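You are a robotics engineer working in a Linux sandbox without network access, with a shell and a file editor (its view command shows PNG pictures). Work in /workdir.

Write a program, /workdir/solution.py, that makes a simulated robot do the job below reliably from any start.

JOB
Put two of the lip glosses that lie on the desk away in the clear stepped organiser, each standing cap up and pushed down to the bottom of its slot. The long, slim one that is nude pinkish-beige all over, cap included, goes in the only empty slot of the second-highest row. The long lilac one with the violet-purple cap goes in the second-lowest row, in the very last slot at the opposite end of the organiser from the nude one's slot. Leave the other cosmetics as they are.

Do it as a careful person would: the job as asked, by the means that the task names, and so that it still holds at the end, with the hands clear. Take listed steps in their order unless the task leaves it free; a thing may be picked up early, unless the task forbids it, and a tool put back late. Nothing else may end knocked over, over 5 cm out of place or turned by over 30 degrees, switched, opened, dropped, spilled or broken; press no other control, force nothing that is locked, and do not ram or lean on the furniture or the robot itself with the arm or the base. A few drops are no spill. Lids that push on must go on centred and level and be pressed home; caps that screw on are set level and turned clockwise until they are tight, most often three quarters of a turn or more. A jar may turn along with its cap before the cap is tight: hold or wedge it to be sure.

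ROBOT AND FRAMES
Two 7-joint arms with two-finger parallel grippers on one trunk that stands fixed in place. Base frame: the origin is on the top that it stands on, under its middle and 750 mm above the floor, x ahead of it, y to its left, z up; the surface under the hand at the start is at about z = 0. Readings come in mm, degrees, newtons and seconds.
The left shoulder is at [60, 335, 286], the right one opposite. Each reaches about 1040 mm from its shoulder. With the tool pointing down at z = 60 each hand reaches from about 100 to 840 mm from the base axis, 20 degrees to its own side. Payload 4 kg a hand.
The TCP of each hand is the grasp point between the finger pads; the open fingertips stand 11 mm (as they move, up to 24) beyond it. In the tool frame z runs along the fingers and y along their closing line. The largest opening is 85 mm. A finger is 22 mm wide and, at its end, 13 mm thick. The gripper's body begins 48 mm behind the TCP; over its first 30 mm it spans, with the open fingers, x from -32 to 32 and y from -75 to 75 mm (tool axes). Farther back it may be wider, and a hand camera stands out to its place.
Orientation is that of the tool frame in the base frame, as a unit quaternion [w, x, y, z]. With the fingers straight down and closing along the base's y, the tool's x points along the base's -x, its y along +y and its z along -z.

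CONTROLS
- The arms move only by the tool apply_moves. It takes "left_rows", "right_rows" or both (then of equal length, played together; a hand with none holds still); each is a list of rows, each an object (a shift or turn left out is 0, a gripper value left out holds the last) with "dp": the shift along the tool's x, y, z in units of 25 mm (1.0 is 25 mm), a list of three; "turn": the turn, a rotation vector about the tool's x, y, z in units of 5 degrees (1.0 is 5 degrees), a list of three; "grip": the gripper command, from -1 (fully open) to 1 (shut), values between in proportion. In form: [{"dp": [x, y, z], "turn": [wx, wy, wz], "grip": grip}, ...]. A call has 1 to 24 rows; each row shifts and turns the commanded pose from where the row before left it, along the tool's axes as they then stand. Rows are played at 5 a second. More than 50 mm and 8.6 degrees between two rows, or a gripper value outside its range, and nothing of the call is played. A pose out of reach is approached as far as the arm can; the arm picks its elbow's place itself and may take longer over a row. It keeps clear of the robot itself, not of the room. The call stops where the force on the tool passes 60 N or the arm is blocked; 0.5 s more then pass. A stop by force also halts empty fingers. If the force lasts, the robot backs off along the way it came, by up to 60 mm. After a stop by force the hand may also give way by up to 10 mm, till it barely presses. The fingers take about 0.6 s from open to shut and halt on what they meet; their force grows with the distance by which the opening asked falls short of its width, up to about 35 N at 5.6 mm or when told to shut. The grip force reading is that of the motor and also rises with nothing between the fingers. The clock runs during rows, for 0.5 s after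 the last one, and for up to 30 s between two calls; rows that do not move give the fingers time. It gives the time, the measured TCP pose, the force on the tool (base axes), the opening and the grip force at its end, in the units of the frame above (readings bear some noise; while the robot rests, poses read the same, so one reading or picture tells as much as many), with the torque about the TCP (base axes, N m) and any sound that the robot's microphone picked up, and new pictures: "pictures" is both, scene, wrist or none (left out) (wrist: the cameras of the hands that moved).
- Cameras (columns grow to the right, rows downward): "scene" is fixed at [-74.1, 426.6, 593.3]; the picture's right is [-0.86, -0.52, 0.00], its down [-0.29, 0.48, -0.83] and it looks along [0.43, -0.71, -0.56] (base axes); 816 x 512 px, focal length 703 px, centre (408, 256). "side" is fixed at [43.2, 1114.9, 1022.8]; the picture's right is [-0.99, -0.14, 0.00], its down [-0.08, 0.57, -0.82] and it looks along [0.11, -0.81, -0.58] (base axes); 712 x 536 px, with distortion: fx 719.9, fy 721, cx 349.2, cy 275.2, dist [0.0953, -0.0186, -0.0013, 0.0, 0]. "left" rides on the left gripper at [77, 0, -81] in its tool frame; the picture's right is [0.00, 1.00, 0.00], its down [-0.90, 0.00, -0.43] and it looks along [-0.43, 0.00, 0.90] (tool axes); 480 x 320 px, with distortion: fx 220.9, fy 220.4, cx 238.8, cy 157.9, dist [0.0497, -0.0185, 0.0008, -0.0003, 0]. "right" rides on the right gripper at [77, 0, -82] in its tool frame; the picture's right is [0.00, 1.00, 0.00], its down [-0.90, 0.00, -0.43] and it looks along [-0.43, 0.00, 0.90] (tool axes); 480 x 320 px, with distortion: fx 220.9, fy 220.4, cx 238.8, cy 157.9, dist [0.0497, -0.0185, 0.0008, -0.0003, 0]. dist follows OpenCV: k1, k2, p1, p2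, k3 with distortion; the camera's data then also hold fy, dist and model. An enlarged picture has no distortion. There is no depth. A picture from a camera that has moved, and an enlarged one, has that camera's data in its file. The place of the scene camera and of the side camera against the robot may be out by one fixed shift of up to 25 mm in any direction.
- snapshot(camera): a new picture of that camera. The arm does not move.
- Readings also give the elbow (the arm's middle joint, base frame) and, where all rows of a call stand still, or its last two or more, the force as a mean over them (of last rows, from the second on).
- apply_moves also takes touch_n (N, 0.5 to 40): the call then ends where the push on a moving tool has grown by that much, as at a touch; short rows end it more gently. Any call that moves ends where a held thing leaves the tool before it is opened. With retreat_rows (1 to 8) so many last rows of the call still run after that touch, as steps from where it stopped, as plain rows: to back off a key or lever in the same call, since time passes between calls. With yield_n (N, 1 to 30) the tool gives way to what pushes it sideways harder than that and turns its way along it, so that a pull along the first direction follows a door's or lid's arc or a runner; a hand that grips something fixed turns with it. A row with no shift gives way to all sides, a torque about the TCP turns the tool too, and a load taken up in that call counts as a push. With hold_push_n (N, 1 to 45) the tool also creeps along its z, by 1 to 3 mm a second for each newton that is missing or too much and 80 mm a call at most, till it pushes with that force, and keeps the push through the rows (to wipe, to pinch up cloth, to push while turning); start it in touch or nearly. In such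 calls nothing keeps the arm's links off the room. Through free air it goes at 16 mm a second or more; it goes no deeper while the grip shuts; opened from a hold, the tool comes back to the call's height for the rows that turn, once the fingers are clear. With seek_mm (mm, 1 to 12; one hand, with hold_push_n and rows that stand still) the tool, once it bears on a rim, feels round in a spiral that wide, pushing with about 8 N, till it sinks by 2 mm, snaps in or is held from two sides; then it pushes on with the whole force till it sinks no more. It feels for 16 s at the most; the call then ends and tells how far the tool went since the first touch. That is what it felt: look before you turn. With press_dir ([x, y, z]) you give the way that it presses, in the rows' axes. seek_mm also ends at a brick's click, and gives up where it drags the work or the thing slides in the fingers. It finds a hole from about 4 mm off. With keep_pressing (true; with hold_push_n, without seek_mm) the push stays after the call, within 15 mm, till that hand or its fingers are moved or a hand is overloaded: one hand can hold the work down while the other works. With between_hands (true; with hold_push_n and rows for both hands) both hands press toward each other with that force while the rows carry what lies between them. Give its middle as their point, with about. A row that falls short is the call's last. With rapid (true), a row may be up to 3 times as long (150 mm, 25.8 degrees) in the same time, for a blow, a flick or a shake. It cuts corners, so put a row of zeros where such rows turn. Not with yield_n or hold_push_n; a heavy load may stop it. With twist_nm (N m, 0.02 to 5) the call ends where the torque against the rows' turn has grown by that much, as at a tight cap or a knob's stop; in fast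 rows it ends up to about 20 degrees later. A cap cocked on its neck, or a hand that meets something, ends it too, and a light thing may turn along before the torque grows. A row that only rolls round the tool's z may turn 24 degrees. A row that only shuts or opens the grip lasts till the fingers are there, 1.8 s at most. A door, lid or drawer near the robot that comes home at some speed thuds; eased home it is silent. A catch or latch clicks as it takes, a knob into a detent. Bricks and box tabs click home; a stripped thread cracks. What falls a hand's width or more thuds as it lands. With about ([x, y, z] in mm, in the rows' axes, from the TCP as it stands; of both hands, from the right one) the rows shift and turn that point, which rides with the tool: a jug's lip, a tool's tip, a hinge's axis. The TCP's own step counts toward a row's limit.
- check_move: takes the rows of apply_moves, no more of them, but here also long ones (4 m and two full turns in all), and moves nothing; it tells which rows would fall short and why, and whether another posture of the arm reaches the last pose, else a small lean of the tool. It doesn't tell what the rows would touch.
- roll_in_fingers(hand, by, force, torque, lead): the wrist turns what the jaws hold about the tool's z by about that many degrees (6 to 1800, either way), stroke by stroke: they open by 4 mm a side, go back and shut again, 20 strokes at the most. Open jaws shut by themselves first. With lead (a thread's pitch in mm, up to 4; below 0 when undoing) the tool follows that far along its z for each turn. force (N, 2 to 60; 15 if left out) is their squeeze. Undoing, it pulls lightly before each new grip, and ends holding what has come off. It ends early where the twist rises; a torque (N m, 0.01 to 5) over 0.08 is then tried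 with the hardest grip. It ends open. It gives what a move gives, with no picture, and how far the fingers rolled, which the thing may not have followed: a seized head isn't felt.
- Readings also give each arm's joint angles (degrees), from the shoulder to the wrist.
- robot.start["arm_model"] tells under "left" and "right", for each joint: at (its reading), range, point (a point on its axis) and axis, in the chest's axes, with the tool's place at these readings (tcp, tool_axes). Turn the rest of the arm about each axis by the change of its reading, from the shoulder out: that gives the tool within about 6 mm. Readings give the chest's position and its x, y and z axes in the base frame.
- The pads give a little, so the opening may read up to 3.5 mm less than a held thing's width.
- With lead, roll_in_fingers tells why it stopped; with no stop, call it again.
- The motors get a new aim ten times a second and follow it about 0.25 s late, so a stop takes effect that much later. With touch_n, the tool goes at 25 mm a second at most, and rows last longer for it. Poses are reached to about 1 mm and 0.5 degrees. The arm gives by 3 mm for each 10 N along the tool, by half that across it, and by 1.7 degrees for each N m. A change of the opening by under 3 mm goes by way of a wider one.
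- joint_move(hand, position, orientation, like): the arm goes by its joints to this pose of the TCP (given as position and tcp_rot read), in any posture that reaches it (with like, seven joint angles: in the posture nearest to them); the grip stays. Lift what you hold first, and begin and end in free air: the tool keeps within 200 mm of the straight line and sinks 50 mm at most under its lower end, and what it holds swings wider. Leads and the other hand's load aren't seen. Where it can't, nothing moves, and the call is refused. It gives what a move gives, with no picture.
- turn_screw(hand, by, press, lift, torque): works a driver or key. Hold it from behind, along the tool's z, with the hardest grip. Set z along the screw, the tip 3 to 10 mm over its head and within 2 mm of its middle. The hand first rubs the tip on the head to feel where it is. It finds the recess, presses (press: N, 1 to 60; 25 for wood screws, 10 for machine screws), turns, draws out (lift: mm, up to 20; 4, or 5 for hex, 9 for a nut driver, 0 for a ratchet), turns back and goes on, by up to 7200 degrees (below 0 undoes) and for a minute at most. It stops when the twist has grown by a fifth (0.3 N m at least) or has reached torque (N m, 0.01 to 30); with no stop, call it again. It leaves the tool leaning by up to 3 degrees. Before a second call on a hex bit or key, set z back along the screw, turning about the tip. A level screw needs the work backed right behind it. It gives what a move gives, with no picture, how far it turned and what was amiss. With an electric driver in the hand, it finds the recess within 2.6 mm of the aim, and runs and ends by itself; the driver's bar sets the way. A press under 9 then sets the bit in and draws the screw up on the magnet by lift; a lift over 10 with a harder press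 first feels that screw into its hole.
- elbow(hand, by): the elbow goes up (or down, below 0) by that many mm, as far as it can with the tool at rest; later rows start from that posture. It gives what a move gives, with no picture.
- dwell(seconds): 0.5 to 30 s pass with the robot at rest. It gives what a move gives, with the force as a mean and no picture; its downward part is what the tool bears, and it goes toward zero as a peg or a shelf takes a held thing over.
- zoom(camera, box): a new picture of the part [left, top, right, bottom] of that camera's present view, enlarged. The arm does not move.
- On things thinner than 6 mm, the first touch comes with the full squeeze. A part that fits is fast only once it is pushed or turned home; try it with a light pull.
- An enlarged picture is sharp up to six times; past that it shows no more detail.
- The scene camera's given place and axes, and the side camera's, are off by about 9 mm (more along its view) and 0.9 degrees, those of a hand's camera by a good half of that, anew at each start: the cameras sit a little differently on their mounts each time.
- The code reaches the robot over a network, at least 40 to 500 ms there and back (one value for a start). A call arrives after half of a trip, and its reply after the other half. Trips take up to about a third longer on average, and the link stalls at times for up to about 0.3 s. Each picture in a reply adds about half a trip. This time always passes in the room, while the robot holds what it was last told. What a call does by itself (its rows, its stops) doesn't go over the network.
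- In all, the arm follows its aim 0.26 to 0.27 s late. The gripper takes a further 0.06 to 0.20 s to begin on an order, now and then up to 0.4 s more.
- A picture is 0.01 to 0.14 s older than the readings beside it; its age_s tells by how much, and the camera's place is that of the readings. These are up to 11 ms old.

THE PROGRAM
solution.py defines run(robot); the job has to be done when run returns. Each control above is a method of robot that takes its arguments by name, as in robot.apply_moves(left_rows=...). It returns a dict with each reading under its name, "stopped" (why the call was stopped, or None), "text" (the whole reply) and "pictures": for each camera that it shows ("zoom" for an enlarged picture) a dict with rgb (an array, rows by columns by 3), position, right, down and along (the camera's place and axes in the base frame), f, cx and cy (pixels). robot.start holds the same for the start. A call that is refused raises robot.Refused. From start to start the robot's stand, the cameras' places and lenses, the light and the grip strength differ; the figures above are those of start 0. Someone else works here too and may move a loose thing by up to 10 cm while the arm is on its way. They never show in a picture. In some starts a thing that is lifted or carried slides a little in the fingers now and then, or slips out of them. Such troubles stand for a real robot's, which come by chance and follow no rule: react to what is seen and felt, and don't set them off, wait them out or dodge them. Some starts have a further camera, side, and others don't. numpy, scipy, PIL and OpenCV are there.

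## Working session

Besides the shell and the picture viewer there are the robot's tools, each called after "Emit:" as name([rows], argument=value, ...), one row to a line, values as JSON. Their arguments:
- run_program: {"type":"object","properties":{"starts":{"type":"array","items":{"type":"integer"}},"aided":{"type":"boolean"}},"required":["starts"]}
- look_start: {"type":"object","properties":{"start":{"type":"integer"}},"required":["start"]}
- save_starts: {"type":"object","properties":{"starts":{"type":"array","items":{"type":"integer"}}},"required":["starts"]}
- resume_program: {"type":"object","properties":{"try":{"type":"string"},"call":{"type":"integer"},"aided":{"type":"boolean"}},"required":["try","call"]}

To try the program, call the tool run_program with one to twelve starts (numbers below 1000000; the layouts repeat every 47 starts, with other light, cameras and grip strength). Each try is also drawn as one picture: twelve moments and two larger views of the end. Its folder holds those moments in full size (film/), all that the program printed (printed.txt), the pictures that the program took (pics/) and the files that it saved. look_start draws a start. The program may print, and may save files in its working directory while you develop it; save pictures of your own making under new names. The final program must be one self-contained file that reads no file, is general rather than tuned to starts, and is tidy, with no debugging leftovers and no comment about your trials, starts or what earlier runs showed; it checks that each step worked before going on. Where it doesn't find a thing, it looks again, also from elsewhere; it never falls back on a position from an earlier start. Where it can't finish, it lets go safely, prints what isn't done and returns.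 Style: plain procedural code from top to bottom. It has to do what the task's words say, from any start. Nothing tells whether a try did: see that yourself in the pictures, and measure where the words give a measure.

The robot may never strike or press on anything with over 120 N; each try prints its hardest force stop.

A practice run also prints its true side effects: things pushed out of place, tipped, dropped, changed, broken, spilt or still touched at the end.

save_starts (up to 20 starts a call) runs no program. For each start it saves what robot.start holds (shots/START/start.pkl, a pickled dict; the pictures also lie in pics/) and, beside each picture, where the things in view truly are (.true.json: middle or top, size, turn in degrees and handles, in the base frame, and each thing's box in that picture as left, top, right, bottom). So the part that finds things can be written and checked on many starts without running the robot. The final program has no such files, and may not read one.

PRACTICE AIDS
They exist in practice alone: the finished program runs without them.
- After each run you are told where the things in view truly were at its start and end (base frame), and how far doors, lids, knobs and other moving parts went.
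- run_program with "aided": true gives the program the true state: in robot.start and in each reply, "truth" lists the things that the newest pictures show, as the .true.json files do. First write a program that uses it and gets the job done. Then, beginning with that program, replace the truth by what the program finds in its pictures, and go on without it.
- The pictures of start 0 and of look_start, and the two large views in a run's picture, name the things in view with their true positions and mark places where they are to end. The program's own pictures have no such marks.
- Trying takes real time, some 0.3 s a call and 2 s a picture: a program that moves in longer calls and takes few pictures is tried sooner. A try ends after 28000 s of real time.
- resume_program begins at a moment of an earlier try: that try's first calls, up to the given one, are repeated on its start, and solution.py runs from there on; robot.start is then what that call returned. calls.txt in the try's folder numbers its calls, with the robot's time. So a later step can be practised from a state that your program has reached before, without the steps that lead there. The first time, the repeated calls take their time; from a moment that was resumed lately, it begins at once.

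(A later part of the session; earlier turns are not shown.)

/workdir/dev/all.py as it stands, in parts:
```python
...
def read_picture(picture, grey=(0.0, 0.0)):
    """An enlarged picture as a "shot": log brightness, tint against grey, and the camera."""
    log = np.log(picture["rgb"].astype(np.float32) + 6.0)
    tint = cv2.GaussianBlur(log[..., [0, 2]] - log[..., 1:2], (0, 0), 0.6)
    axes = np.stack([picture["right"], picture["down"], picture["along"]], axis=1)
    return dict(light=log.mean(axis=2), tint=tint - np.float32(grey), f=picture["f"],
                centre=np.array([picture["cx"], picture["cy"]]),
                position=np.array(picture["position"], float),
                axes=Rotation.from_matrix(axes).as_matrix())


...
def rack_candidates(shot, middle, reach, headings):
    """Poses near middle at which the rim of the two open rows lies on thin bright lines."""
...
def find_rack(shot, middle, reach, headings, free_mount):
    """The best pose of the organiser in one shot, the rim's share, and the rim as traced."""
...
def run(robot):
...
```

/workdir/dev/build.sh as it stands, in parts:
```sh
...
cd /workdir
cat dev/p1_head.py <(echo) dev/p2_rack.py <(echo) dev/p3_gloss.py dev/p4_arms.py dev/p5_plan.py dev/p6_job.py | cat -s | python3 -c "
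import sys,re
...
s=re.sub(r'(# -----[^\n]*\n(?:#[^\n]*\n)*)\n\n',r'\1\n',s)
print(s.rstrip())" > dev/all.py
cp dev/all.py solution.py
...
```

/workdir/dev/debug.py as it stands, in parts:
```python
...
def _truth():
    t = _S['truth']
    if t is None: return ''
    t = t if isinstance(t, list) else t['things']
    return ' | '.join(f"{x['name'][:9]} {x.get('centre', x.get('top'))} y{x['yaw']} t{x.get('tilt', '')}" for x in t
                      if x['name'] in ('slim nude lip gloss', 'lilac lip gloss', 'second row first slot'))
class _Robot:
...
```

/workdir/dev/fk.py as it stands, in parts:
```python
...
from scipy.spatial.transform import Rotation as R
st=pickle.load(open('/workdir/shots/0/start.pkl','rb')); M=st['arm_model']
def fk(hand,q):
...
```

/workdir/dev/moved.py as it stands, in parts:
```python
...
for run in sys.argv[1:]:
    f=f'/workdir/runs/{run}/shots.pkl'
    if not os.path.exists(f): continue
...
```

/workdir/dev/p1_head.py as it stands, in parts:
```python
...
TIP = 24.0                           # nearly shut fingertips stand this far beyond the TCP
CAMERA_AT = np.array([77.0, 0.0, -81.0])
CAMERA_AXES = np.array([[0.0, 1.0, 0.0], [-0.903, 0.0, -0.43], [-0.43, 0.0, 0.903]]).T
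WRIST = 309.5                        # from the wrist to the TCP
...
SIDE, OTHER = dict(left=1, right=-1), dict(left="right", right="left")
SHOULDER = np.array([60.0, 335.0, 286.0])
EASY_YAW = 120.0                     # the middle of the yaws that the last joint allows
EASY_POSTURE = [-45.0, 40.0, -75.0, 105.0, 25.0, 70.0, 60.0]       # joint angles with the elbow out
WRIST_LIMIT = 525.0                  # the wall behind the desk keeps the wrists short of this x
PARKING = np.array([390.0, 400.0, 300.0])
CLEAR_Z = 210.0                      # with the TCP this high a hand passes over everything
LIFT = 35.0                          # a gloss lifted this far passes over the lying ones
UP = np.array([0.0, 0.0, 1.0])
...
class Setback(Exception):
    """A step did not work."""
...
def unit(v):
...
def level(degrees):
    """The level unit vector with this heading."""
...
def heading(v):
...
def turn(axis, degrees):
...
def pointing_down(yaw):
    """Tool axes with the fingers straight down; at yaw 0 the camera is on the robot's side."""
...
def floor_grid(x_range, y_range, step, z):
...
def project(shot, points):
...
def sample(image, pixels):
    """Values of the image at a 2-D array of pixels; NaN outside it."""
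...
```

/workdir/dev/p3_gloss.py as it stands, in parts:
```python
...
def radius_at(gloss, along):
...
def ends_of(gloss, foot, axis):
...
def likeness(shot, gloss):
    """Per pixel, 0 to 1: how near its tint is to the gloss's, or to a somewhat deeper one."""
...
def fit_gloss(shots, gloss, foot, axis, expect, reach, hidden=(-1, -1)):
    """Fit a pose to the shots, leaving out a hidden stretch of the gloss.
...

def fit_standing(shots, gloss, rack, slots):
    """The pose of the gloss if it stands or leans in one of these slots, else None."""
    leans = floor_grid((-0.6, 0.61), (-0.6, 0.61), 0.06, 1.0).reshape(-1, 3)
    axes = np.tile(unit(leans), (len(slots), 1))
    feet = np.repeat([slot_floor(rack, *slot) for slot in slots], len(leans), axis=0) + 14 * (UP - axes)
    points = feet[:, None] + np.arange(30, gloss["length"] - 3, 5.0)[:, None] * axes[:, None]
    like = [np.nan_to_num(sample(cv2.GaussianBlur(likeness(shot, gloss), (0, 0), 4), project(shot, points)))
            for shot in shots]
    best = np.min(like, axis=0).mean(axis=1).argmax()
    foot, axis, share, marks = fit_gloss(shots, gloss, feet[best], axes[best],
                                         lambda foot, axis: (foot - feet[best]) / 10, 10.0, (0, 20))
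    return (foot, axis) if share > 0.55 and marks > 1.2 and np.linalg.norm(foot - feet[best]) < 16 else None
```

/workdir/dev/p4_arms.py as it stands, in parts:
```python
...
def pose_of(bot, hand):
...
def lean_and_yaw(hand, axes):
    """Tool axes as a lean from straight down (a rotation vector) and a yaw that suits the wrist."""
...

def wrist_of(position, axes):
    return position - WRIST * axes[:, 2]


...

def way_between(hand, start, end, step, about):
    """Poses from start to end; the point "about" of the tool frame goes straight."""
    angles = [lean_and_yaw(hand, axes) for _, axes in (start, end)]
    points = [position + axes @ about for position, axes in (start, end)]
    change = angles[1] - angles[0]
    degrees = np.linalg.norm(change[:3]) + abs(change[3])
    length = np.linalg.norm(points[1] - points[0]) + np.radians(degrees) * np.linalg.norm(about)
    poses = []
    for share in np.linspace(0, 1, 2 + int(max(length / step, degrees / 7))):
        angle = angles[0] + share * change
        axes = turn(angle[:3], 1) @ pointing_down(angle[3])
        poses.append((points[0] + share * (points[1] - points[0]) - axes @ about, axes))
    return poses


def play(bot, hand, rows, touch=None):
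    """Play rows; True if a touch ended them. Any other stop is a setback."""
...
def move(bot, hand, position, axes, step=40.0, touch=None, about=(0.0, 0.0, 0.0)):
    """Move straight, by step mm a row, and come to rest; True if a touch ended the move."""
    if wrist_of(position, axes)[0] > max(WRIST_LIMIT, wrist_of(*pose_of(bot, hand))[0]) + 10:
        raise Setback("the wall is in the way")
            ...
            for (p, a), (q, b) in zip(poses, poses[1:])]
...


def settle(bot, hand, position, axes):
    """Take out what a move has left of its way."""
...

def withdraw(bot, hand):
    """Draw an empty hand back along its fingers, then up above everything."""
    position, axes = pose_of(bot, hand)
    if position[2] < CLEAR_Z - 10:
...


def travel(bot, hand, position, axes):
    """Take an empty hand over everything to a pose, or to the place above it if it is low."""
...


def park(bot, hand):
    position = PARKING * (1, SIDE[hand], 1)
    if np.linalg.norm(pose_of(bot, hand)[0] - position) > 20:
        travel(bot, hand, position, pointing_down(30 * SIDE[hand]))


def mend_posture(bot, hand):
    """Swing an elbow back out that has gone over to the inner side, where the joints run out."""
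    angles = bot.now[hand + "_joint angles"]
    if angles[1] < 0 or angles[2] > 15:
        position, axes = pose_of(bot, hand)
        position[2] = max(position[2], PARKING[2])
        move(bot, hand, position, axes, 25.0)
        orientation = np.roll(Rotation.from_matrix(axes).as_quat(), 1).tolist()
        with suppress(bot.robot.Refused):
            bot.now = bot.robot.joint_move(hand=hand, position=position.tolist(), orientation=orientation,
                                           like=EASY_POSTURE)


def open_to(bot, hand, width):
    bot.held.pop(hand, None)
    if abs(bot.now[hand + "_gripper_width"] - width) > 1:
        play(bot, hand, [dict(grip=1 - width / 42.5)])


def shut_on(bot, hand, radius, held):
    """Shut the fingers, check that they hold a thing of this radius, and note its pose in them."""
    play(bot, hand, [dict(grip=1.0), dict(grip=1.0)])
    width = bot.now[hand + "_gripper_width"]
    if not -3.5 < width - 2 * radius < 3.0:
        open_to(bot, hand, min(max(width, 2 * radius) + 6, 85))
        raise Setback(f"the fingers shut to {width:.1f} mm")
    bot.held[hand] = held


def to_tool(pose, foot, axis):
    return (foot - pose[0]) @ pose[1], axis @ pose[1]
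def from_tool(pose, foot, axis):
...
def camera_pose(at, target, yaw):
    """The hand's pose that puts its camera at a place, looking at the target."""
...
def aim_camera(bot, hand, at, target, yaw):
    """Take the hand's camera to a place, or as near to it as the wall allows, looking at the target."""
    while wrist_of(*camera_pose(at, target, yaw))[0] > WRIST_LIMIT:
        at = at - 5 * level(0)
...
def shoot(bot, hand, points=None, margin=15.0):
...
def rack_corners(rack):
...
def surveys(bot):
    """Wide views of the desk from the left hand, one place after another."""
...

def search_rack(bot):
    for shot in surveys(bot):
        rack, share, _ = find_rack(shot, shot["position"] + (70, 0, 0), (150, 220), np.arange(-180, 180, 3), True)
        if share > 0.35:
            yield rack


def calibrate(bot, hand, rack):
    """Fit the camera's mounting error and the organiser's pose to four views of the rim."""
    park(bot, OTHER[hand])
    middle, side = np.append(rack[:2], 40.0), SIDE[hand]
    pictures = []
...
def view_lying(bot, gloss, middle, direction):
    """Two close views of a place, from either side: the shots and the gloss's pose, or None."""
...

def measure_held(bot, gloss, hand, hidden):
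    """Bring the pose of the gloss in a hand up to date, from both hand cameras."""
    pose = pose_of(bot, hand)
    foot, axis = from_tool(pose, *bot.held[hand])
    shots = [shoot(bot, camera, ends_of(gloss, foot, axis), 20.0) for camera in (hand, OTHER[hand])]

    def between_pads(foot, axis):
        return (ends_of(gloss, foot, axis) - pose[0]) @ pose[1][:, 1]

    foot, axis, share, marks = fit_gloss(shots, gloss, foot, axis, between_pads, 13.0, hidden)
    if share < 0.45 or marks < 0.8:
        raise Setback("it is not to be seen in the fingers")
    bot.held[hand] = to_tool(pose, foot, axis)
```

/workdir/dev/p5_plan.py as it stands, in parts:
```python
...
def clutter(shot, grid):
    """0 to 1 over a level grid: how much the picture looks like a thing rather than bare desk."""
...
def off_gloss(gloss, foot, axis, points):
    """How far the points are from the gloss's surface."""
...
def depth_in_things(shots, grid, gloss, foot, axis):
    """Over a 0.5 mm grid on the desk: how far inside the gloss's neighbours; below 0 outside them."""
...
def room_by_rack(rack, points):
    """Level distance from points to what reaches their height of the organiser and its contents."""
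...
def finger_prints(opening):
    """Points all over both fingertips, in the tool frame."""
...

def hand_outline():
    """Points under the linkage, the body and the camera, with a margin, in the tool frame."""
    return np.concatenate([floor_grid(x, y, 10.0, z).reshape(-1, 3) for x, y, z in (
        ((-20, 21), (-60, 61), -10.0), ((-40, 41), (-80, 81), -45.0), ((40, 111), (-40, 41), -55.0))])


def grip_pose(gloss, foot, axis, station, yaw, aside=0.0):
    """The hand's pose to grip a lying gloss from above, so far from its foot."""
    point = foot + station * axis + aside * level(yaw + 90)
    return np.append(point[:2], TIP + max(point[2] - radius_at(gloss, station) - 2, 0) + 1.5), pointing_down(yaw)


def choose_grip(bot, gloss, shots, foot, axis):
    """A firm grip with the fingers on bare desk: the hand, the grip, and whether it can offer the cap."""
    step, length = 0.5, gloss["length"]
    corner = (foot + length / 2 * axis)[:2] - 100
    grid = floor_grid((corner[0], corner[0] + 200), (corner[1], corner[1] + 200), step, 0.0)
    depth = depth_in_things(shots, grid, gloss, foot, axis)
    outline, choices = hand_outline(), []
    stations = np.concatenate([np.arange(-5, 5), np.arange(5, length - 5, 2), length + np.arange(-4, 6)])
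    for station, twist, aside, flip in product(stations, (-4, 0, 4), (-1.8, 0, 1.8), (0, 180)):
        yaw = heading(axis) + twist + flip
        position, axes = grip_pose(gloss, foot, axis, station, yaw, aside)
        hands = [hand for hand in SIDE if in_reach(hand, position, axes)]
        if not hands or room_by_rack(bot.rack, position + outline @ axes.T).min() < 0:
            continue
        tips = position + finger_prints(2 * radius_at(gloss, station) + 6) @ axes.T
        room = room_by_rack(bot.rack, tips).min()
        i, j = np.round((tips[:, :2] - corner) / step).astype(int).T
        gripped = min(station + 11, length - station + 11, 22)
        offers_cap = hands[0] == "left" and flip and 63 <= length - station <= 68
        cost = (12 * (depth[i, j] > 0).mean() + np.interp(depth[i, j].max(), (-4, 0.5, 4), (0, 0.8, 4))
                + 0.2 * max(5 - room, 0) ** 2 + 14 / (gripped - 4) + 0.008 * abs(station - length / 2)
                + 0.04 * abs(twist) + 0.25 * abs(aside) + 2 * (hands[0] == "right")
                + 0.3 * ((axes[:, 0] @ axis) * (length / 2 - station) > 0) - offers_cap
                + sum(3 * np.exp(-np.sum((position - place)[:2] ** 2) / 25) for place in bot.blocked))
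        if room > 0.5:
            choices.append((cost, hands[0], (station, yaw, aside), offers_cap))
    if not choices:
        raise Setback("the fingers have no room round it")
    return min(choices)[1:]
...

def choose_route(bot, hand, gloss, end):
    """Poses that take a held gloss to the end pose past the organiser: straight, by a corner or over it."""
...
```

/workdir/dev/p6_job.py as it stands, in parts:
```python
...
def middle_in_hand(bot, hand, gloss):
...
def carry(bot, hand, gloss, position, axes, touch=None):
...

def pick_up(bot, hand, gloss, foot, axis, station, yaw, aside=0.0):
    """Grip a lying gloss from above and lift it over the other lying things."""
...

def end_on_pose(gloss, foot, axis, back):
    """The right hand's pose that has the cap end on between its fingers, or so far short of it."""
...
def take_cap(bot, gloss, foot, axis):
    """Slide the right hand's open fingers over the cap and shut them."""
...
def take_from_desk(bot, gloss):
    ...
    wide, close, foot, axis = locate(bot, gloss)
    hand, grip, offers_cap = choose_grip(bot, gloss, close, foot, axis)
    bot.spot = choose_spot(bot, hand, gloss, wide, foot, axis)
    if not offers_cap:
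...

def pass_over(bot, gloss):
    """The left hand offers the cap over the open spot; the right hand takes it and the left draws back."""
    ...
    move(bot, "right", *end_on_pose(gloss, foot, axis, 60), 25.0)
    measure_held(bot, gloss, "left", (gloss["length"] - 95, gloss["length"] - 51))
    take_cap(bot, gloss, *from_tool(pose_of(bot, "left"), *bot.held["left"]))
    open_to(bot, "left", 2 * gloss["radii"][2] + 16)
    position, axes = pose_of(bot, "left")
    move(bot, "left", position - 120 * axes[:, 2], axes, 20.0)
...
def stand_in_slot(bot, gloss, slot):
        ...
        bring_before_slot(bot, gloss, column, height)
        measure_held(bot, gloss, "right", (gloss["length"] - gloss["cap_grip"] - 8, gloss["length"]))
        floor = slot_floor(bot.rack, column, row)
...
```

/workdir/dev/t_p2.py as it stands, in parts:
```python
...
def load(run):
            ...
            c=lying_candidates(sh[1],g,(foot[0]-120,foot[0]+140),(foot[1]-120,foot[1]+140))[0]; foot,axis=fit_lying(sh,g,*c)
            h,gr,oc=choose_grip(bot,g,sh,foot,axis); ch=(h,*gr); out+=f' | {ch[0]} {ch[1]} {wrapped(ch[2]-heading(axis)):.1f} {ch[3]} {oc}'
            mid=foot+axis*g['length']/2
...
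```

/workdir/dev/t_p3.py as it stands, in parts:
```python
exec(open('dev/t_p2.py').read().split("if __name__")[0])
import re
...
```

View /workdir/pics/m.png

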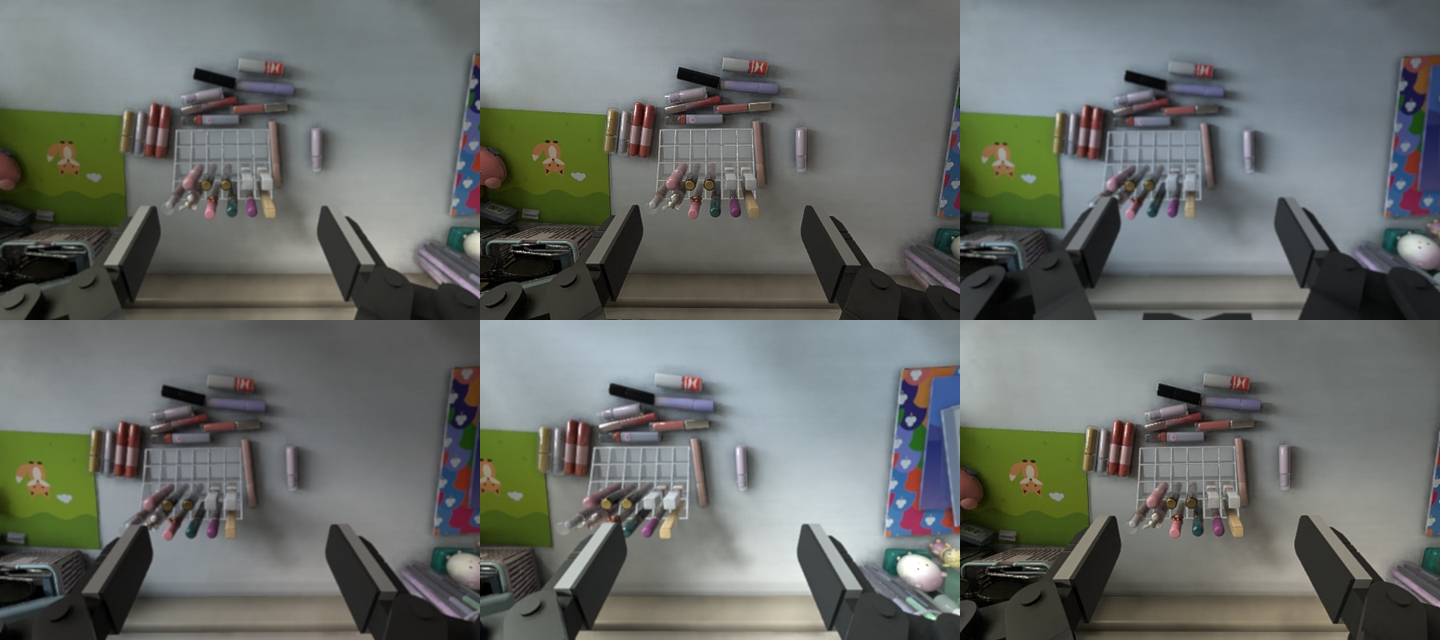

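```bash
cd /workdir && python3 - <<'EOF'
import pickle,numpy as np
for s in range(30):
    st=pickle.load(open(f'shots/{s}/start.pkl','rb'))
    L,R=(np.round(st[h+'_joint angles']).astype(int) for h in ('left','right'))
    if s<4 or L[2]>0 or R[2]>0 or L[1]<10 or R[1]<10: print(s,np.round(st['left_position']),L,np.round(st['right_position']),R)
P=np.array([[pickle.load(open(f'shots/{s}/start.pkl','rb'))[h+'_position'] for h in ('left','right')] for s in range(30)]); print(P.min(0),P.max(0))
EOF
cat > dev/t_s.py <<'EOF'
import pickle,sys,glob,os
exec(open('dev/all.py').read())
from multiprocessing import Pool
np.set_printoptions(precision=1,suppress=True,linewidth=200)
def job(run):
    S=[x for x in pickle.load(open(f'runs/{run}/shots.pkl','rb')) if x[0]>0]; out=[]
    for s in S[:4 if run in('013_start20','013_start38') else 1]:
        t=s[4] if isinstance(s[4],list) else s[4]['things']; y=[x for x in t if x['name']=='second row first slot'][0]['top'][1]-64.7
        shot=read_picture(s[2]); C=rack_candidates(shot,shot['position']+(70,0,0),(150,220),np.arange(-180,180,3))
        ok=[int(np.hypot(c[0]-388,c[1]-y)<15 and abs(c[2])<8) for c in C]
        r,share,_=find_rack(shot,shot['position']+(70,0,0),(150,220),np.arange(-180,180,3),True)
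        out.append(f"{run[4:]}{ok}{share:.2f}{'' if np.hypot(r[0]-388,r[1]-y)<15 else ' WRONG'}".replace(', ',''))
    return ' '.join(out)
with Pool(8) as p: print(' | '.join(p.map(job,sys.argv[1:])))
EOF
python3 dev/t_s.py $(ls runs | grep -E "^0(09|10|12|13)")
```

```text
0 [441. 130. 273.] [  1  23 -38  90  14  72 139] [ 462. -286.  249.] [-42  40 -82  97  41  80 133]
1 [450. 305. 300.] [-46  31 -79  93  31  82 145] [374. -41. 283.] [ 37  18  -8  90   3  72 135]
2 [506. 198. 278.] [-14  31 -51  82  24  78 142] [ 438. -141.  308.] [ -1  20 -38  86  12  78 142]
3 [446. 113. 286.] [  6  23 -33  86  13  75 139] [ 490. -317.  328.] [-42  38 -84  81  38  93 143]
10 [403. 222. 312.] [ -4   9 -25  97   4  75 158] [457. -52. 235.] [ 24  28 -18  84   9  69 137]
16 [497. 396. 327.] [  32   26   64   82  -23   86 -149] [ 448. -103.  282.] [ 10  23 -29  85  12  75 139]
19 [578. 406. 264.] [  21   38   56   74  -31   83 -148] [451. -88. 261.] [ 12  26 -30  85  13  72 137]
28 [531. 348. 255.] [  35   34   64   86  -31   79 -150] [451. -88. 290.] [ 12  25 -30  82  12  77 137]
[[ 402.6  112.9  228.9]
 [ 373.8 -317.3  230.1]] [[578.3 406.3 327.4]
 [534.  -40.7 335. ]]
start1[0100]0.60 | start2[1000]0.98 | start3[1000]0.46 | start4[1000]0.90 | start5[1000]0.84 | start6[1000]0.94 | start10[0100]0.61 WRONG | start11[0100]0.88 | start12[1000]0.93 | start7[1000]0.71 | start8[1000]0.95 | start9[1000]0.82 | start11[1000]0.95 | start13[0100]0.88 | start14[1000]0.88 | start15[1000]0.91 | start8[1000]0.94 | start9[1000]0.86 | start16[1000]0.41 | start17[0100]0.85 | start18[1000]0.74 | start19[1000]0.88 | start20[1000]0.20 start20[1000]0.13 start20[0000]0.11 WRONG start20[1000]0.13 | start21[1000]0.91 | start22[0100]0.58 | start23[0100]0.98 | start33[1000]0.76 | start38[0100]0.25 start38[1000]0.28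 start38[0000]0.12 WRONG start38[0100]0.24 | start43[0100]0.74 | start46[1000]0.98
```

```bash
cd /workdir && python3 dev/events.py 013_start{17,21,22,23,43} | cut -c1-170 | uniq -f3 | head -60; python3 dev/moved.py 013_start{17,21,22,23,43}
```

```text
== 013_start17
  39 l sl LOST 1.6s after grip at [317 70 26], hand now [318 70 61], thing [361 71 7] y-88.0 t90.0
   ! 39 it slipped out of the fingers
  165 l li LOST 2.0s after grip at [361 270 25], hand now [360 270 60], thing [362 269 8] y-91.0 t89.0
   ! 165 it slipped out of the fingers
  193 l li slid 6.4s after grip: dist 19->36 tilt 89.0->115.0 hand [379 294 113] w15.8
   ! 198 it is not to be seen in the fingers
== 013_start21
  111 l li slid 4.2s after grip: dist 27->27 tilt 88.0->91.0 hand [267 187 61] w15.9
  131 l li slid 6.3s after grip: dist 18->42 tilt 89.0->129.0 hand [360 245 111] w15.0
   ! 136 it is not to be seen in the fingers
   ! 198 it was not found
== 013_start22
  39 l sl LOST 4.0s after grip at [319 121 25], hand now [328 316 61], thing [371 299 7] y-91.0 t90.0
   ! 39 it slipped out of the fingers
  125 l li LOST 5.5s after grip at [265 73 25], hand now [387 289 60], thing [379 311 8] y-7.0 t89.0
   ! 125 it slipped out of the fingers
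  155 l li LOST 3.7s after grip at [378 306 26], hand now [372 313 76], thing [384 325 8] y-26.0 t89.0
   ! 155 it slipped out of the fingers
  185 l li slid 6.9s after grip: dist 18->18 tilt 89.0->56.0 hand [382 344 104] w16.4
  186 l li slid 8.7s after grip: dist 18->18 tilt 56.0->44.0 hand [389 342 111] w16.4
== 013_start23
  58 l sl LOST 1.6s after grip at [320 71 26], hand now [320 70 61], thing [361 73 7] y-87.0 t90.0
   ! 58 it slipped out of the fingers
  87 l sl LOST 4.2s after grip at [320 71 26], hand now [320 269 60], thing [357 177 7] y-92.0 t90.0
   ! 87 it slipped out of the fingers
  216 l li LOST 6.4s after grip at [364 281 26], hand now [380 303 111], thing [356 242 9] y-6.0 t88.0
   ! 216 it slipped out of the fingers
  217 li moved [356 242 9]->[259 267 8] y-22.0 t89.0 hand l [380 303 111]
  218 li moved [259 267 8]->[242 275 8] y145.0 t89.0 hand l [379 339 146]
   ! 234 there is no open desk to lay it on
== 013_start43
  118 l li LOST 6.1s after grip at [267 40 25], hand now [378 253 59], thing [395 263 8] y156.0 t89.0
   ! 118 it slipped out of the fingers
  146 l li LOST 1.8s after grip at [397 258 26], hand now [396 259 61], thing [396 260 10] y38.0 t87.0
   ! 146 it slipped out of the fingers
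  177 l li slid 7.3s after grip: dist 18->18 tilt 89.0->64.0 hand [374 290 101] w16.4
  178 l li slid 9.7s after grip: dist 18->58 tilt 64.0->22.0 hand [380 294 110] w18.4
   ! 183 it is not to be seen in the fingers
  188 l li slid 35.5s after grip: dist 58->50 tilt 67.0->87.0 hand [364 269 33] w18.4
  217 l li LOST 2.2s after grip at [316 268 25], hand now [316 268 60], thing [319 260 8] y89.0 t89.0
   ! 217 it slipped out of the fingers
013_start17 58 {}
013_start21 81 {}
013_start22 58 {}
013_start23 63 {'blush pink lip gloss wand': (126, 3, -2), 'blush pink lip gloss': (126, 3, -6)}
013_start43 59 {}
```

```bash
cd /workdir && cp -r dev dev_bak13 && cat > dev/ed.py <<'EOF'
def edit(path, pairs):
    s=open(path).read()
    for a,b in pairs:
        assert s.count(a)==1,(path,a,s.count(a))
        s=s.replace(a,b)
    open(path,'w').write(s)
def between(path,a,b):
    s=open(path).read(); i=s.index(a); return s[i:s.index(b,i)] if b else s[i:]
EOF
python3 - <<'EOF'
import pickle; M=pickle.load(open('/workdir/shots/0/start.pkl','rb'))['arm_model']; print(M['right']['axis'][6],M['right']['tool_axes'][2])
exec(open('dev/ed.py').read())
edit('dev/p1_head.py',[
("WRIST_LIMIT = 525.0                  # the wall behind the desk keeps the wrists short of this x\n","WALL_X = 615.0                       # the hands keep short of the wall behind the desk\n"),
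("25.0, 70.0, 60.0] ","25.0, 70.0, 0.0]  "),
("CAMERA_AT =","PADS = np.array([0.0, 0.0, 17.0])    # where the pads hold a gloss\nCAMERA_AT ="),
])
edit('dev/p3_gloss.py',[
("def fit_standing(",'''def best_shown(shots, gloss, feet, axes):
    """Of many poses, the foot and axis of the one that the gloss's colour covers best in every shot."""
    stations = np.arange(gloss["coloured_from"] + 2, gloss["length"] + 12, 4.0)
    points = feet[:, None] + stations[:, None] * axes[:, None]
    weights = np.where(stations < gloss["length"], 1.0, -1.0)
    scores = [np.nan_to_num(sample(cv2.GaussianBlur(likeness(shot, gloss), (0, 0), 3), project(shot, points))) @ weights
              for shot in shots]
    best = np.prod(np.maximum(scores, 0), axis=0).argmax()
    return feet[best], axes[best]


def fit_standing('''),
])
p='dev/p4_arms.py'
edit(p,[
(between(p,"def wrist_of","def way_between"),'''def foremost(position, axes):
    """The greatest x that the wrist, the gripper's body or the camera comes to."""
    return position[0] + max(75 - WRIST * axes[0, 2], 80, 45 + axes[0] @ CAMERA_AT)


def in_reach(hand, position, axes):
    to_wrist = (position - WRIST * axes[:, 2]) * (1, SIDE[hand], 1) - SHOULDER
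    yaw = lean_and_yaw(hand, axes)[3] * SIDE[hand]
    return (262 < np.linalg.norm(to_wrist) < 690 and foremost(position, axes) < WALL_X
            and abs(yaw - EASY_YAW) < 140 and yaw > heading(to_wrist) - 15)


'''),
("wrist_of(position, axes)[0] > max(WRIST_LIMIT, wrist_of(*pose_of(bot, hand))[0]) + 10","foremost(position, axes) > max(WALL_X, foremost(*pose_of(bot, hand))) + 10"),
("wrist_of(*camera_pose(at, target, yaw))[0] > WRIST_LIMIT","foremost(*camera_pose(at, target, yaw)) > WALL_X"),
(between(p,"def travel","def open_to"),'''def mend_posture(bot, hand):
    """Swing an elbow back out that is on the inner side, where the joints run out of range."""
    angles = bot.now[hand + "_joint angles"]
    if angles[1] > 0 and angles[2] < 15:
        return
    (x, y, z), axes = pose_of(bot, hand)
    for place in ((x, y, max(z, PARKING[2])), (min(x, PARKING[0]), y, max(z, PARKING[2]))):
        move(bot, hand, np.array(place), axes, 25.0)
    play(bot, hand, [dict(turn=[0, 0, -SIDE[hand] * angles[6] / 75])] * 15)
    with suppress(bot.robot.Refused):
        bot.now = bot.robot.elbow(hand=hand, by=300)
    with suppress(bot.robot.Refused):
        bot.now = bot.robot.joint_move(hand=hand, position=bot.now[hand + "_position"],
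                                       orientation=bot.now[hand + "_tcp_rot"], like=EASY_POSTURE)


def travel(bot, hand, position, axes):
    """Take an empty hand over everything to a pose, or to the place above it if it is low."""
    withdraw(bot, hand)
    mend_posture(bot, hand)
    move(bot, hand, np.append(position[:2], max(position[2], CLEAR_Z)), axes)


def park(bot, hand):
    position = PARKING * (1, SIDE[hand], 1)
    if np.linalg.norm(pose_of(bot, hand)[0] - position) > 20:
        travel(bot, hand, position, pointing_down(0))


'''),
(between(p,"def search_rack","def calibrate"),'''def search_rack(bot):
    """Likely poses of the organiser, each guessed from a wide view and checked in an enlarged one."""
    headings = np.arange(-180, 180, 3)
    for wide in surveys(bot):
        guess = find_rack(wide, wide["position"] + (70, 0, 0), (150, 220), headings, True)[0]
        rack, share, _ = find_rack(shoot(bot, "left", rack_corners(guess), 40.0), guess, (55, 55), headings, True)
        if share > 0.35:
            yield rack


'''),
(between(p,"def measure_held",None),'''def measure_held(bot, gloss, hand, hidden):
    """Bring the pose of the gloss in a hand up to date, from both hand cameras.

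    The fingers hide the stretch of it that is given from the pads. If it is not where it
    was, wider pictures are searched for any way that it may have swung or slid.
    """
    pose = pose_of(bot, hand)
    pads, closing = pose[0] + pose[1] @ PADS, pose[1][:, 1]
    foot, axis = from_tool(pose, *bot.held[hand])
    swings = np.array([turn(closing, angle) @ axis for angle in range(-88, 89, 4)])
    slides = floor_grid((-6, gloss["length"] + 7), (-8, 9), 4.0, 0.0).reshape(-1, 3)
    for margin in (20.0, 90.0):
        shots = [shoot(bot, camera, ends_of(gloss, foot, axis), margin) for camera in (hand, OTHER[hand])]
        guess = (foot, axis)
        if margin > 20:
            feet = [pads - along * swing + across * np.cross(swing, closing)
                    for swing in swings for along, across, _ in slides]
            guess = best_shown(shots, gloss, np.array(feet), np.repeat(swings, len(slides), axis=0))
        *seen, share, marks = fit_gloss(shots, gloss, *guess, lambda *at: (ends_of(gloss, *at) - pads) @ closing,
                                        13.0, (pads - guess[0]) @ guess[1] + np.array(hidden))
        if share > 0.45 and marks > 0.8:
            bot.held[hand] = to_tool(pose, *seen)
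            return
    raise Setback("it is not to be seen in the fingers")
'''),
])
p='dev/p5_plan.py'
edit(p,[
(between(p,"def hand_outline","def choose_route"),'''def hand_outline():
    """Points under the linkage, the body, the camera and the wrist, with a margin, in the tool frame."""
    parts = [((-20, 21), (-60, 61), -10.0), ((-40, 41), (-80, 81), -45.0), ((40, 111), (-40, 41), -55.0)]
    parts += [((-50, 51), (-50, 51), z) for z in (-110.0, -170.0, -230.0)]
    return np.concatenate([floor_grid(x, y, 10.0, z).reshape(-1, 3) for x, y, z in parts])


def grip_pose(gloss, foot, axis, station, yaw, aside, lean):
    """The hand's pose to grip a lying gloss so far from its foot, from above or leaning along it."""
    axes = pointing_down(yaw) @ turn((0, 1, 0), lean)
    tips = foot + station * axis + aside * axes[:, 1]
    tips[2] = max(tips[2] - radius_at(gloss, station) - 2, 0) + 11 * abs(axes[2, 0]) + 1.5
    return tips - TIP * axes[:, 2], axes


def has_room(bot, hand, position, axes, outline):
    """Whether a hand reaches a pose and is clear of the organiser and of what lies on the desk."""
    points = position + outline @ axes.T
    return in_reach(hand, position, axes) and points[:, 2].min() > 22 and room_by_rack(bot.rack, points).min() > 0


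def choose_grip(bot, gloss, shots, foot, axis):
    """A firm grip for the left hand with the fingers on bare desk, and whether it can offer the cap."""
    step, length = 0.5, gloss["length"]
    corner = (foot + length / 2 * axis)[:2] - 100
    grid = floor_grid((corner[0], corner[0] + 200), (corner[1], corner[1] + 200), step, 0.0)
    depth = depth_in_things(shots, grid, gloss, foot, axis)
    outline, choices = hand_outline(), []
    stations = np.concatenate([np.arange(-5, 5), np.arange(5, length - 5, 2), length + np.arange(-4, 6)])
    for lean in (0, 15, -15, 30, -30, 45, -45):
        if choices and min(choices)[0] < 1.5 + abs(lean) / 12:
            break
        for station, twist, aside, flip in product(stations, (-4, 0, 4), (-1.8, 0, 1.8), (0, 180)):
            grip = (station, heading(axis) + twist + flip, aside, lean)
            position, axes = grip_pose(gloss, foot, axis, *grip)
            if not has_room(bot, "left", position, axes, outline):
                continue
            tips = position + finger_prints(2 * radius_at(gloss, station) + 6) @ axes.T
            room = room_by_rack(bot.rack, tips).min()
            i, j = np.round((tips[:, :2] - corner) / step).astype(int).T
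            gripped = min(station + 11, length - station + 11, 22)
            offers_cap = flip and not lean and 63 <= length - station <= 68
            cost = (12 * (depth[i, j] > 0).mean() + np.interp(depth[i, j].max(), (-4, 0.5, 4), (0, 0.8, 4))
                    + 0.2 * max(5 - room, 0) ** 2 + 14 / (gripped - 4) + 0.008 * abs(station - length / 2)
                    + 0.04 * abs(twist) + 0.25 * abs(aside) + abs(lean) / 12
                    + 0.3 * ((axes[:, 0] @ axis) * (length / 2 - station) > 0) - offers_cap
                    + sum(3 * np.exp(-np.sum((position - place)[:2] ** 2) / 25) for place in bot.blocked))
            if room > 0.5 and (gripped == 22 or not lean):
                choices.append((cost, grip, offers_cap))
    if not choices:
        raise Setback("the fingers have no room round it")
    return min(choices)[1:]


def choose_spot(bot, gloss, wide, foot, axis):
    """The barest stretch of desk near the organiser, halfway between the shoulders' reach and the wall."""
    step = 2.0
    grid = floor_grid((200, 620), (-450, 600), step, 0.0)
    things = clutter(wide, grid) * (off_gloss(gloss, foot, axis, grid) > 15)
    room = room_by_rack(bot.rack, grid)
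    cost = gaussian_filter(np.maximum(things, room < 0), 45 / step) + 0.00015 * room
    suitable = (np.abs(grid[..., 0] - 400) <= 20) & (room > 170) & (grid[..., 1] > bot.rack[1]) & (grid[..., 1] < 400)
    if not suitable.any():
        raise Setback("there is no open desk to lay it on")
    return grid[suitable][cost[suitable].argmin()]


def choose_laying(bot, hand, gloss):
    """The hand's pose that sets its gloss on the open spot with the least fall, the cap pointing ahead."""
    ends, outline, choices = ends_of(gloss, *bot.held[hand]), hand_outline(), []
    for yaw, lean in product(range(0, 360, 15), range(-70, 71, 5)):
        axes = pointing_down(yaw) @ turn((0, 1, 0), lean)
        heights = ends @ axes[2] - gloss["radii"][::2]
        height = 0.5 - min(heights.min(), (finger_prints(0) @ axes[2]).min() - 1.5)
        position = np.append((bot.spot - axes @ ends.mean(axis=0))[:2], height)
        if has_room(bot, hand, position, axes, outline):
            cost = height + heights.max() + 0.15 * abs(lean) - 5 * axes[0] @ bot.held[hand][1]
            choices.append((cost, position, axes))
    if not choices:
        raise Setback("the hand has no room to lay it down")
    return min(choices, key=lambda choice: choice[0])[1:]


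'''),
])
p='dev/p6_job.py'
edit(p,[
(between(p,"def pick_up","def end_on_pose"),'''def pick_up(bot, gloss, foot, axis, grip):
    """Grip a lying gloss with the left hand and lift it over the other lying things."""
    position, axes = grip_pose(gloss, foot, axis, *grip)
    station, radius, known = grip[0], radius_at(gloss, grip[0]), ends_of(gloss, foot, axis)
    travel(bot, "left", position, axes)
    open_to(bot, "left", 2 * radius + 6)
    if move(bot, "left", position + 45 * UP, axes, 25.0, touch=3):
        bot.blocked.append(position)
        raise Setback("the hand met something on its way down")
    settle(bot, "left", position + 45 * UP, axes)

    seen = fit_gloss([shoot(bot, "left", known)], gloss, foot, axis,
                     lambda *pose: 5 * (ends_of(gloss, *pose) - known)[:, 2], 7.0)
    if seen[2] < 0.4 or np.linalg.norm(ends_of(gloss, *seen[:2]) - known, axis=1).max() > 5:
        raise Setback("it no longer lies where it was seen")

    for height in (24, 12, 0):
        touched = move(bot, "left", position + height * UP, axes, 3.0, touch=min(3 + 2 * len(bot.blocked), 9))
        if touched and pose_of(bot, "left")[0][2] > position[2] + radius - 4:
            bot.blocked.append(position)
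            raise Setback("a finger came down on something")
    pose = pose_of(bot, "left")
    gripped, held_axis = (vector * (1, 0, 1) for vector in to_tool(pose, foot + station * axis, axis))
    shut_on(bot, "left", radius, (gripped - station * unit(held_axis), unit(held_axis)))
    move(bot, "left", pose[0] + LIFT * UP, axes, 10.0)


def lay_down(bot, hand, gloss):
    """Lay the held gloss on the open spot and open the fingers."""
    position, axes = choose_laying(bot, hand, gloss)
    middle = ends_of(gloss, *from_tool(pose_of(bot, hand), *bot.held[hand])).mean(axis=0)
    above = max(middle[2] - (position + axes @ middle_in_hand(bot, hand, gloss))[2], LIFT)
    carry(bot, hand, gloss, position + above * UP, axes)
    move(bot, hand, position, axes, 4.0, touch=5)
    open_to(bot, hand, 2 * gloss["radii"][2] + 12)


'''),
(between(p,"    hand, grip, offers_cap = choose_grip(bot, gloss, close, foot, axis)\n    bot.spot","def pass_over"),'''    bot.spot = choose_spot(bot, gloss, wide, foot, axis)
    grip, offers_cap = choose_grip(bot, gloss, close, foot, axis)
    if not offers_cap:
        pick_up(bot, gloss, foot, axis, grip)
        lay_down(bot, "left", gloss)
        found = view_lying(bot, gloss, bot.spot, level(0))
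        if not found:
            raise Setback("it does not lie where it was laid")
        close, foot, axis = found
        grip, offers_cap = choose_grip(bot, gloss, close, foot, axis)
    if not offers_cap:
        raise Setback("its body cannot be gripped where it was laid")
    pick_up(bot, gloss, foot, axis, grip)


'''),
(between(p,'    measure_held(bot, gloss, "left"','    open_to(bot, "left", 2 * gloss["radii"][2] + 16)\n    position'),'''    measure_held(bot, gloss, "left", (-30, 14))
    seen_foot, seen_axis = from_tool(pose_of(bot, "left"), *bot.held["left"])
    if seen_axis @ axis < np.cos(np.radians(14)) or abs((seen_foot - foot) @ axis) > 15:
        raise Setback("it has shifted too far in the fingers")
    take_cap(bot, gloss, seen_foot, seen_axis)
'''),
('(gloss["length"] - gloss["cap_grip"] - 8, gloss["length"]))','(-15, 30))'),
("""            withdraw(bot, hand)
            mend_posture(bot, hand)
""","""            withdraw(bot, hand)
"""),
("""            park(bot, hand)
            mend_posture(bot, hand)
""","""            park(bot, hand)
"""),
])
edit('dev/p5_plan.py',[("""    return in_reach(hand, position, axes) and points""","""    return in_reach(hand, position, axes) and points""")])
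s=open('dev/t_p2.py').read().replace("h,gr,oc=choose_grip(bot,g,sh,foot,axis); ch=(h,*gr)","gr,oc=choose_grip(bot,g,sh,foot,axis); ch=(gr[3],*gr)"); open('dev/t_p2.py','w').write(s)
s=open('dev/build.sh').read().replace("choose_spot","choose_spot choose_laying best_shown"); open('dev/build.sh','w').write(s)
EOF
dev/build.sh debug && time python3 dev/t_p2.py 012_start{8,9,13}
```

```text
[-0.0014, -0.0004, 1.0] [0.0014, 0.0004, -1.0]
1183 dev/all.py
012_start8 | 0 -3.0 -4.0 0 0 | 0 17.0 0.0 -1.8 0
012_start9 | 0 -2.0 -4.0 0 0 | 0 21.0 0.0 -1.8 0
012_start13 | 0 -3.0 -4.0 0 0 | 0 25.0 0.0 -1.8 0
real	0m18.223s
user	0m16.318s
sys	0m1.381s
```

```bash
cd /workdir; ls; wc -l dev/p*.py solution.py; cat dev/build.sh; cat dev/p1_head.py
```

```text
__pycache__
dev
dev_bak13
pics
runs
shots
solution.py
start0
   137 dev/p1_head.py
   131 dev/p2_rack.py
   203 dev/p3_gloss.py
   329 dev/p4_arms.py
   158 dev/p5_plan.py
   225 dev/p6_job.py
  1239 solution.py
  2422 total
#!/bin/bash
# usage: build.sh [debug]
cd /workdir
cat dev/p1_head.py <(echo) dev/p2_rack.py <(echo) dev/p3_gloss.py dev/p4_arms.py dev/p5_plan.py dev/p6_job.py | cat -s | python3 -c "
import sys,re
s=sys.stdin.read()
s=re.sub(r'\n+(\n(?:def |class |# -----))',r'\n\n\1',s)
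s=re.sub(r'(# -----[^\n]*\n(?:#[^\n]*\n)*)\n\n',r'\1\n',s)
print(s.rstrip())" > dev/all.py
cp dev/all.py solution.py
if [ -n "$1" ]; then
echo "WRAP='calibrate find_slots follow_rack view_lying locate measure_held choose_grip choose_spot choose_laying best_shown pick_up lay_down take_from_desk pass_over take_from_slot stand_in_slot view_standing seated fit_gloss put_away $2'.split()" >> solution.py
cat dev/debug.py >> solution.py; fi
python3 -m py_compile solution.py && wc -l dev/all.py
"""Stand the nude and the lilac lip gloss in their slots of the stepped organiser.

The hand cameras find everything, and are calibrated on the organiser's white rim.
A gloss that lies hemmed in is pinched at a free end and laid on open desk. The left
hand takes it by the body and offers the cap; the right hand takes the cap from above,
lowers the gloss into its slot until it feels the bottom, lets go and looks at it.
Lengths are in mm, in the base frame unless said otherwise.
"""
from contextlib import suppress
from itertools import product
from types import SimpleNamespace

import cv2
import numpy as np
from scipy.ndimage import (binary_fill_holes, distance_transform_edt, gaussian_filter, gaussian_filter1d,
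                           maximum_filter1d)
from scipy.optimize import least_squares
from scipy.spatial.transform import Rotation

# The organiser: 6 x 4 slots. Rim and floor heights are listed from its low side.
COLUMNS, ROWS, PITCH = 6, 4, 25.85
RIM_Z = (19.3, 30.2, 42.3, 56.2, 70.2)
FLOOR_Z = (2.0, 8.0, 16.0, 31.0)
TALLEST = 150.0                      # top of what stands in the two high rows

# The glosses. Seam: from the foot. Tint: log(R/G), log(B/G) against the desk.
NUDE = dict(name="nude gloss", length=118.0, seam=75.0, radii=(6.55, 6.55, 6.55),
            tint=(0.23, -0.07), coloured_from=0.0, cap_grip=13.0)
LILAC = dict(name="lilac gloss", length=95.0, seam=62.5, radii=(7.3, 8.8, 9.3),
             tint=(0.05, 0.25), coloured_from=18.0, cap_grip=18.0)

# The hand, in its tool frame.
TIP = 24.0                           # nearly shut fingertips stand this far beyond the TCP
PADS = np.array([0.0, 0.0, 17.0])    # where the pads hold a gloss
CAMERA_AT = np.array([77.0, 0.0, -81.0])
CAMERA_AXES = np.array([[0.0, 1.0, 0.0], [-0.903, 0.0, -0.43], [-0.43, 0.0, 0.903]]).T
WRIST = 309.5                        # from the wrist to the TCP

# The arms; the right one mirrors the left.
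SIDE, OTHER = dict(left=1, right=-1), dict(left="right", right="left")
SHOULDER = np.array([60.0, 335.0, 286.0])
EASY_YAW = 120.0                     # the middle of the yaws that the last joint allows
EASY_POSTURE = [-45.0, 40.0, -75.0, 105.0, 25.0, 70.0, 0.0]        # joint angles with the elbow out
WALL_X = 615.0                       # the hands keep short of the wall behind the desk
PARKING = np.array([390.0, 400.0, 300.0])
CLEAR_Z = 210.0                      # with the TCP this high a hand passes over everything
LIFT = 35.0                          # a gloss lifted this far passes over the lying ones
UP = np.array([0.0, 0.0, 1.0])
ATTEMPTS = 10                        # for each gloss


class Setback(Exception):
    """A step did not work."""


# ---------------------------------------------------------------- geometry

def unit(v):
    return v / np.linalg.norm(v, axis=-1, keepdims=True)


def level(degrees):
    """The level unit vector with this heading."""
    return np.array([np.cos(np.radians(degrees)), np.sin(np.radians(degrees)), 0.0])


def heading(v):
    return np.degrees(np.arctan2(v[1], v[0]))


def wrapped(degrees):
    return (degrees + 180) % 360 - 180


def turn(axis, degrees):
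    return Rotation.from_rotvec(np.radians(degrees) * np.asarray(axis, float)).as_matrix()


def turn_onto(a, b):
    """The least turn that takes the unit vector a onto b."""
    return Rotation.from_quat(np.append(np.cross(a, b), 1 + a @ b)).as_matrix()


def rotation_vector(matrix):
    return np.degrees(Rotation.from_matrix(matrix).as_rotvec())


def pointing_down(yaw):
    """Tool axes with the fingers straight down; at yaw 0 the camera is on the robot's side."""
    return turn(UP, yaw) @ np.diag([-1.0, 1.0, -1.0])


def floor_grid(x_range, y_range, step, z):
    x, y = np.meshgrid(np.arange(*x_range, step), np.arange(*y_range, step), indexing="ij")
    return np.dstack([x, y, np.full_like(x, z, dtype=float)])


# ---------------------------------------------------------------- pictures

def read_picture(picture, grey=(0.0, 0.0)):
    """An enlarged picture as a "shot": log brightness, tint against grey, and the camera."""
    log = np.log(picture["rgb"].astype(np.float32) + 6.0)
    tint = cv2.GaussianBlur(log[..., [0, 2]] - log[..., 1:2], (0, 0), 0.6)
    axes = np.stack([picture["right"], picture["down"], picture["along"]], axis=1)
    return dict(light=log.mean(axis=2), tint=tint - np.float32(grey), f=picture["f"],
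                centre=np.array([picture["cx"], picture["cy"]]),
                position=np.array(picture["position"], float),
                axes=Rotation.from_matrix(axes).as_matrix())


def commonest_tint(shots):
    tints = np.concatenate([shot["tint"][::3, ::3].reshape(-1, 2) for shot in shots])
    tint = np.median(tints, axis=0)
    for reach in (0.15, 0.08):
        near = np.linalg.norm(tints - tint, axis=1) < reach
        tint = np.median(tints[near], axis=0) if near.any() else tint
    return tint


def corrected(shot, mount):
    """The shot with the camera's mounting error (shift in mm, turn in 0.01 rad) put right."""
    return dict(shot, position=shot["position"] + shot["axes"] @ mount[:3],
                axes=shot["axes"] @ Rotation.from_rotvec(mount[3:] / 100).as_matrix())


def project(shot, points):
    local = (points - shot["position"]) @ shot["axes"]
    return local[..., :2] / np.maximum(local[..., 2:], 1.0) * shot["f"] + shot["centre"]


def sample(image, pixels):
    """Values of the image at a 2-D array of pixels; NaN outside it."""
    pixels = pixels.astype(np.float32)
    return cv2.remap(image, pixels[..., 0], pixels[..., 1], cv2.INTER_LINEAR,
                     borderMode=cv2.BORDER_CONSTANT, borderValue=(np.nan,) * 4)
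```

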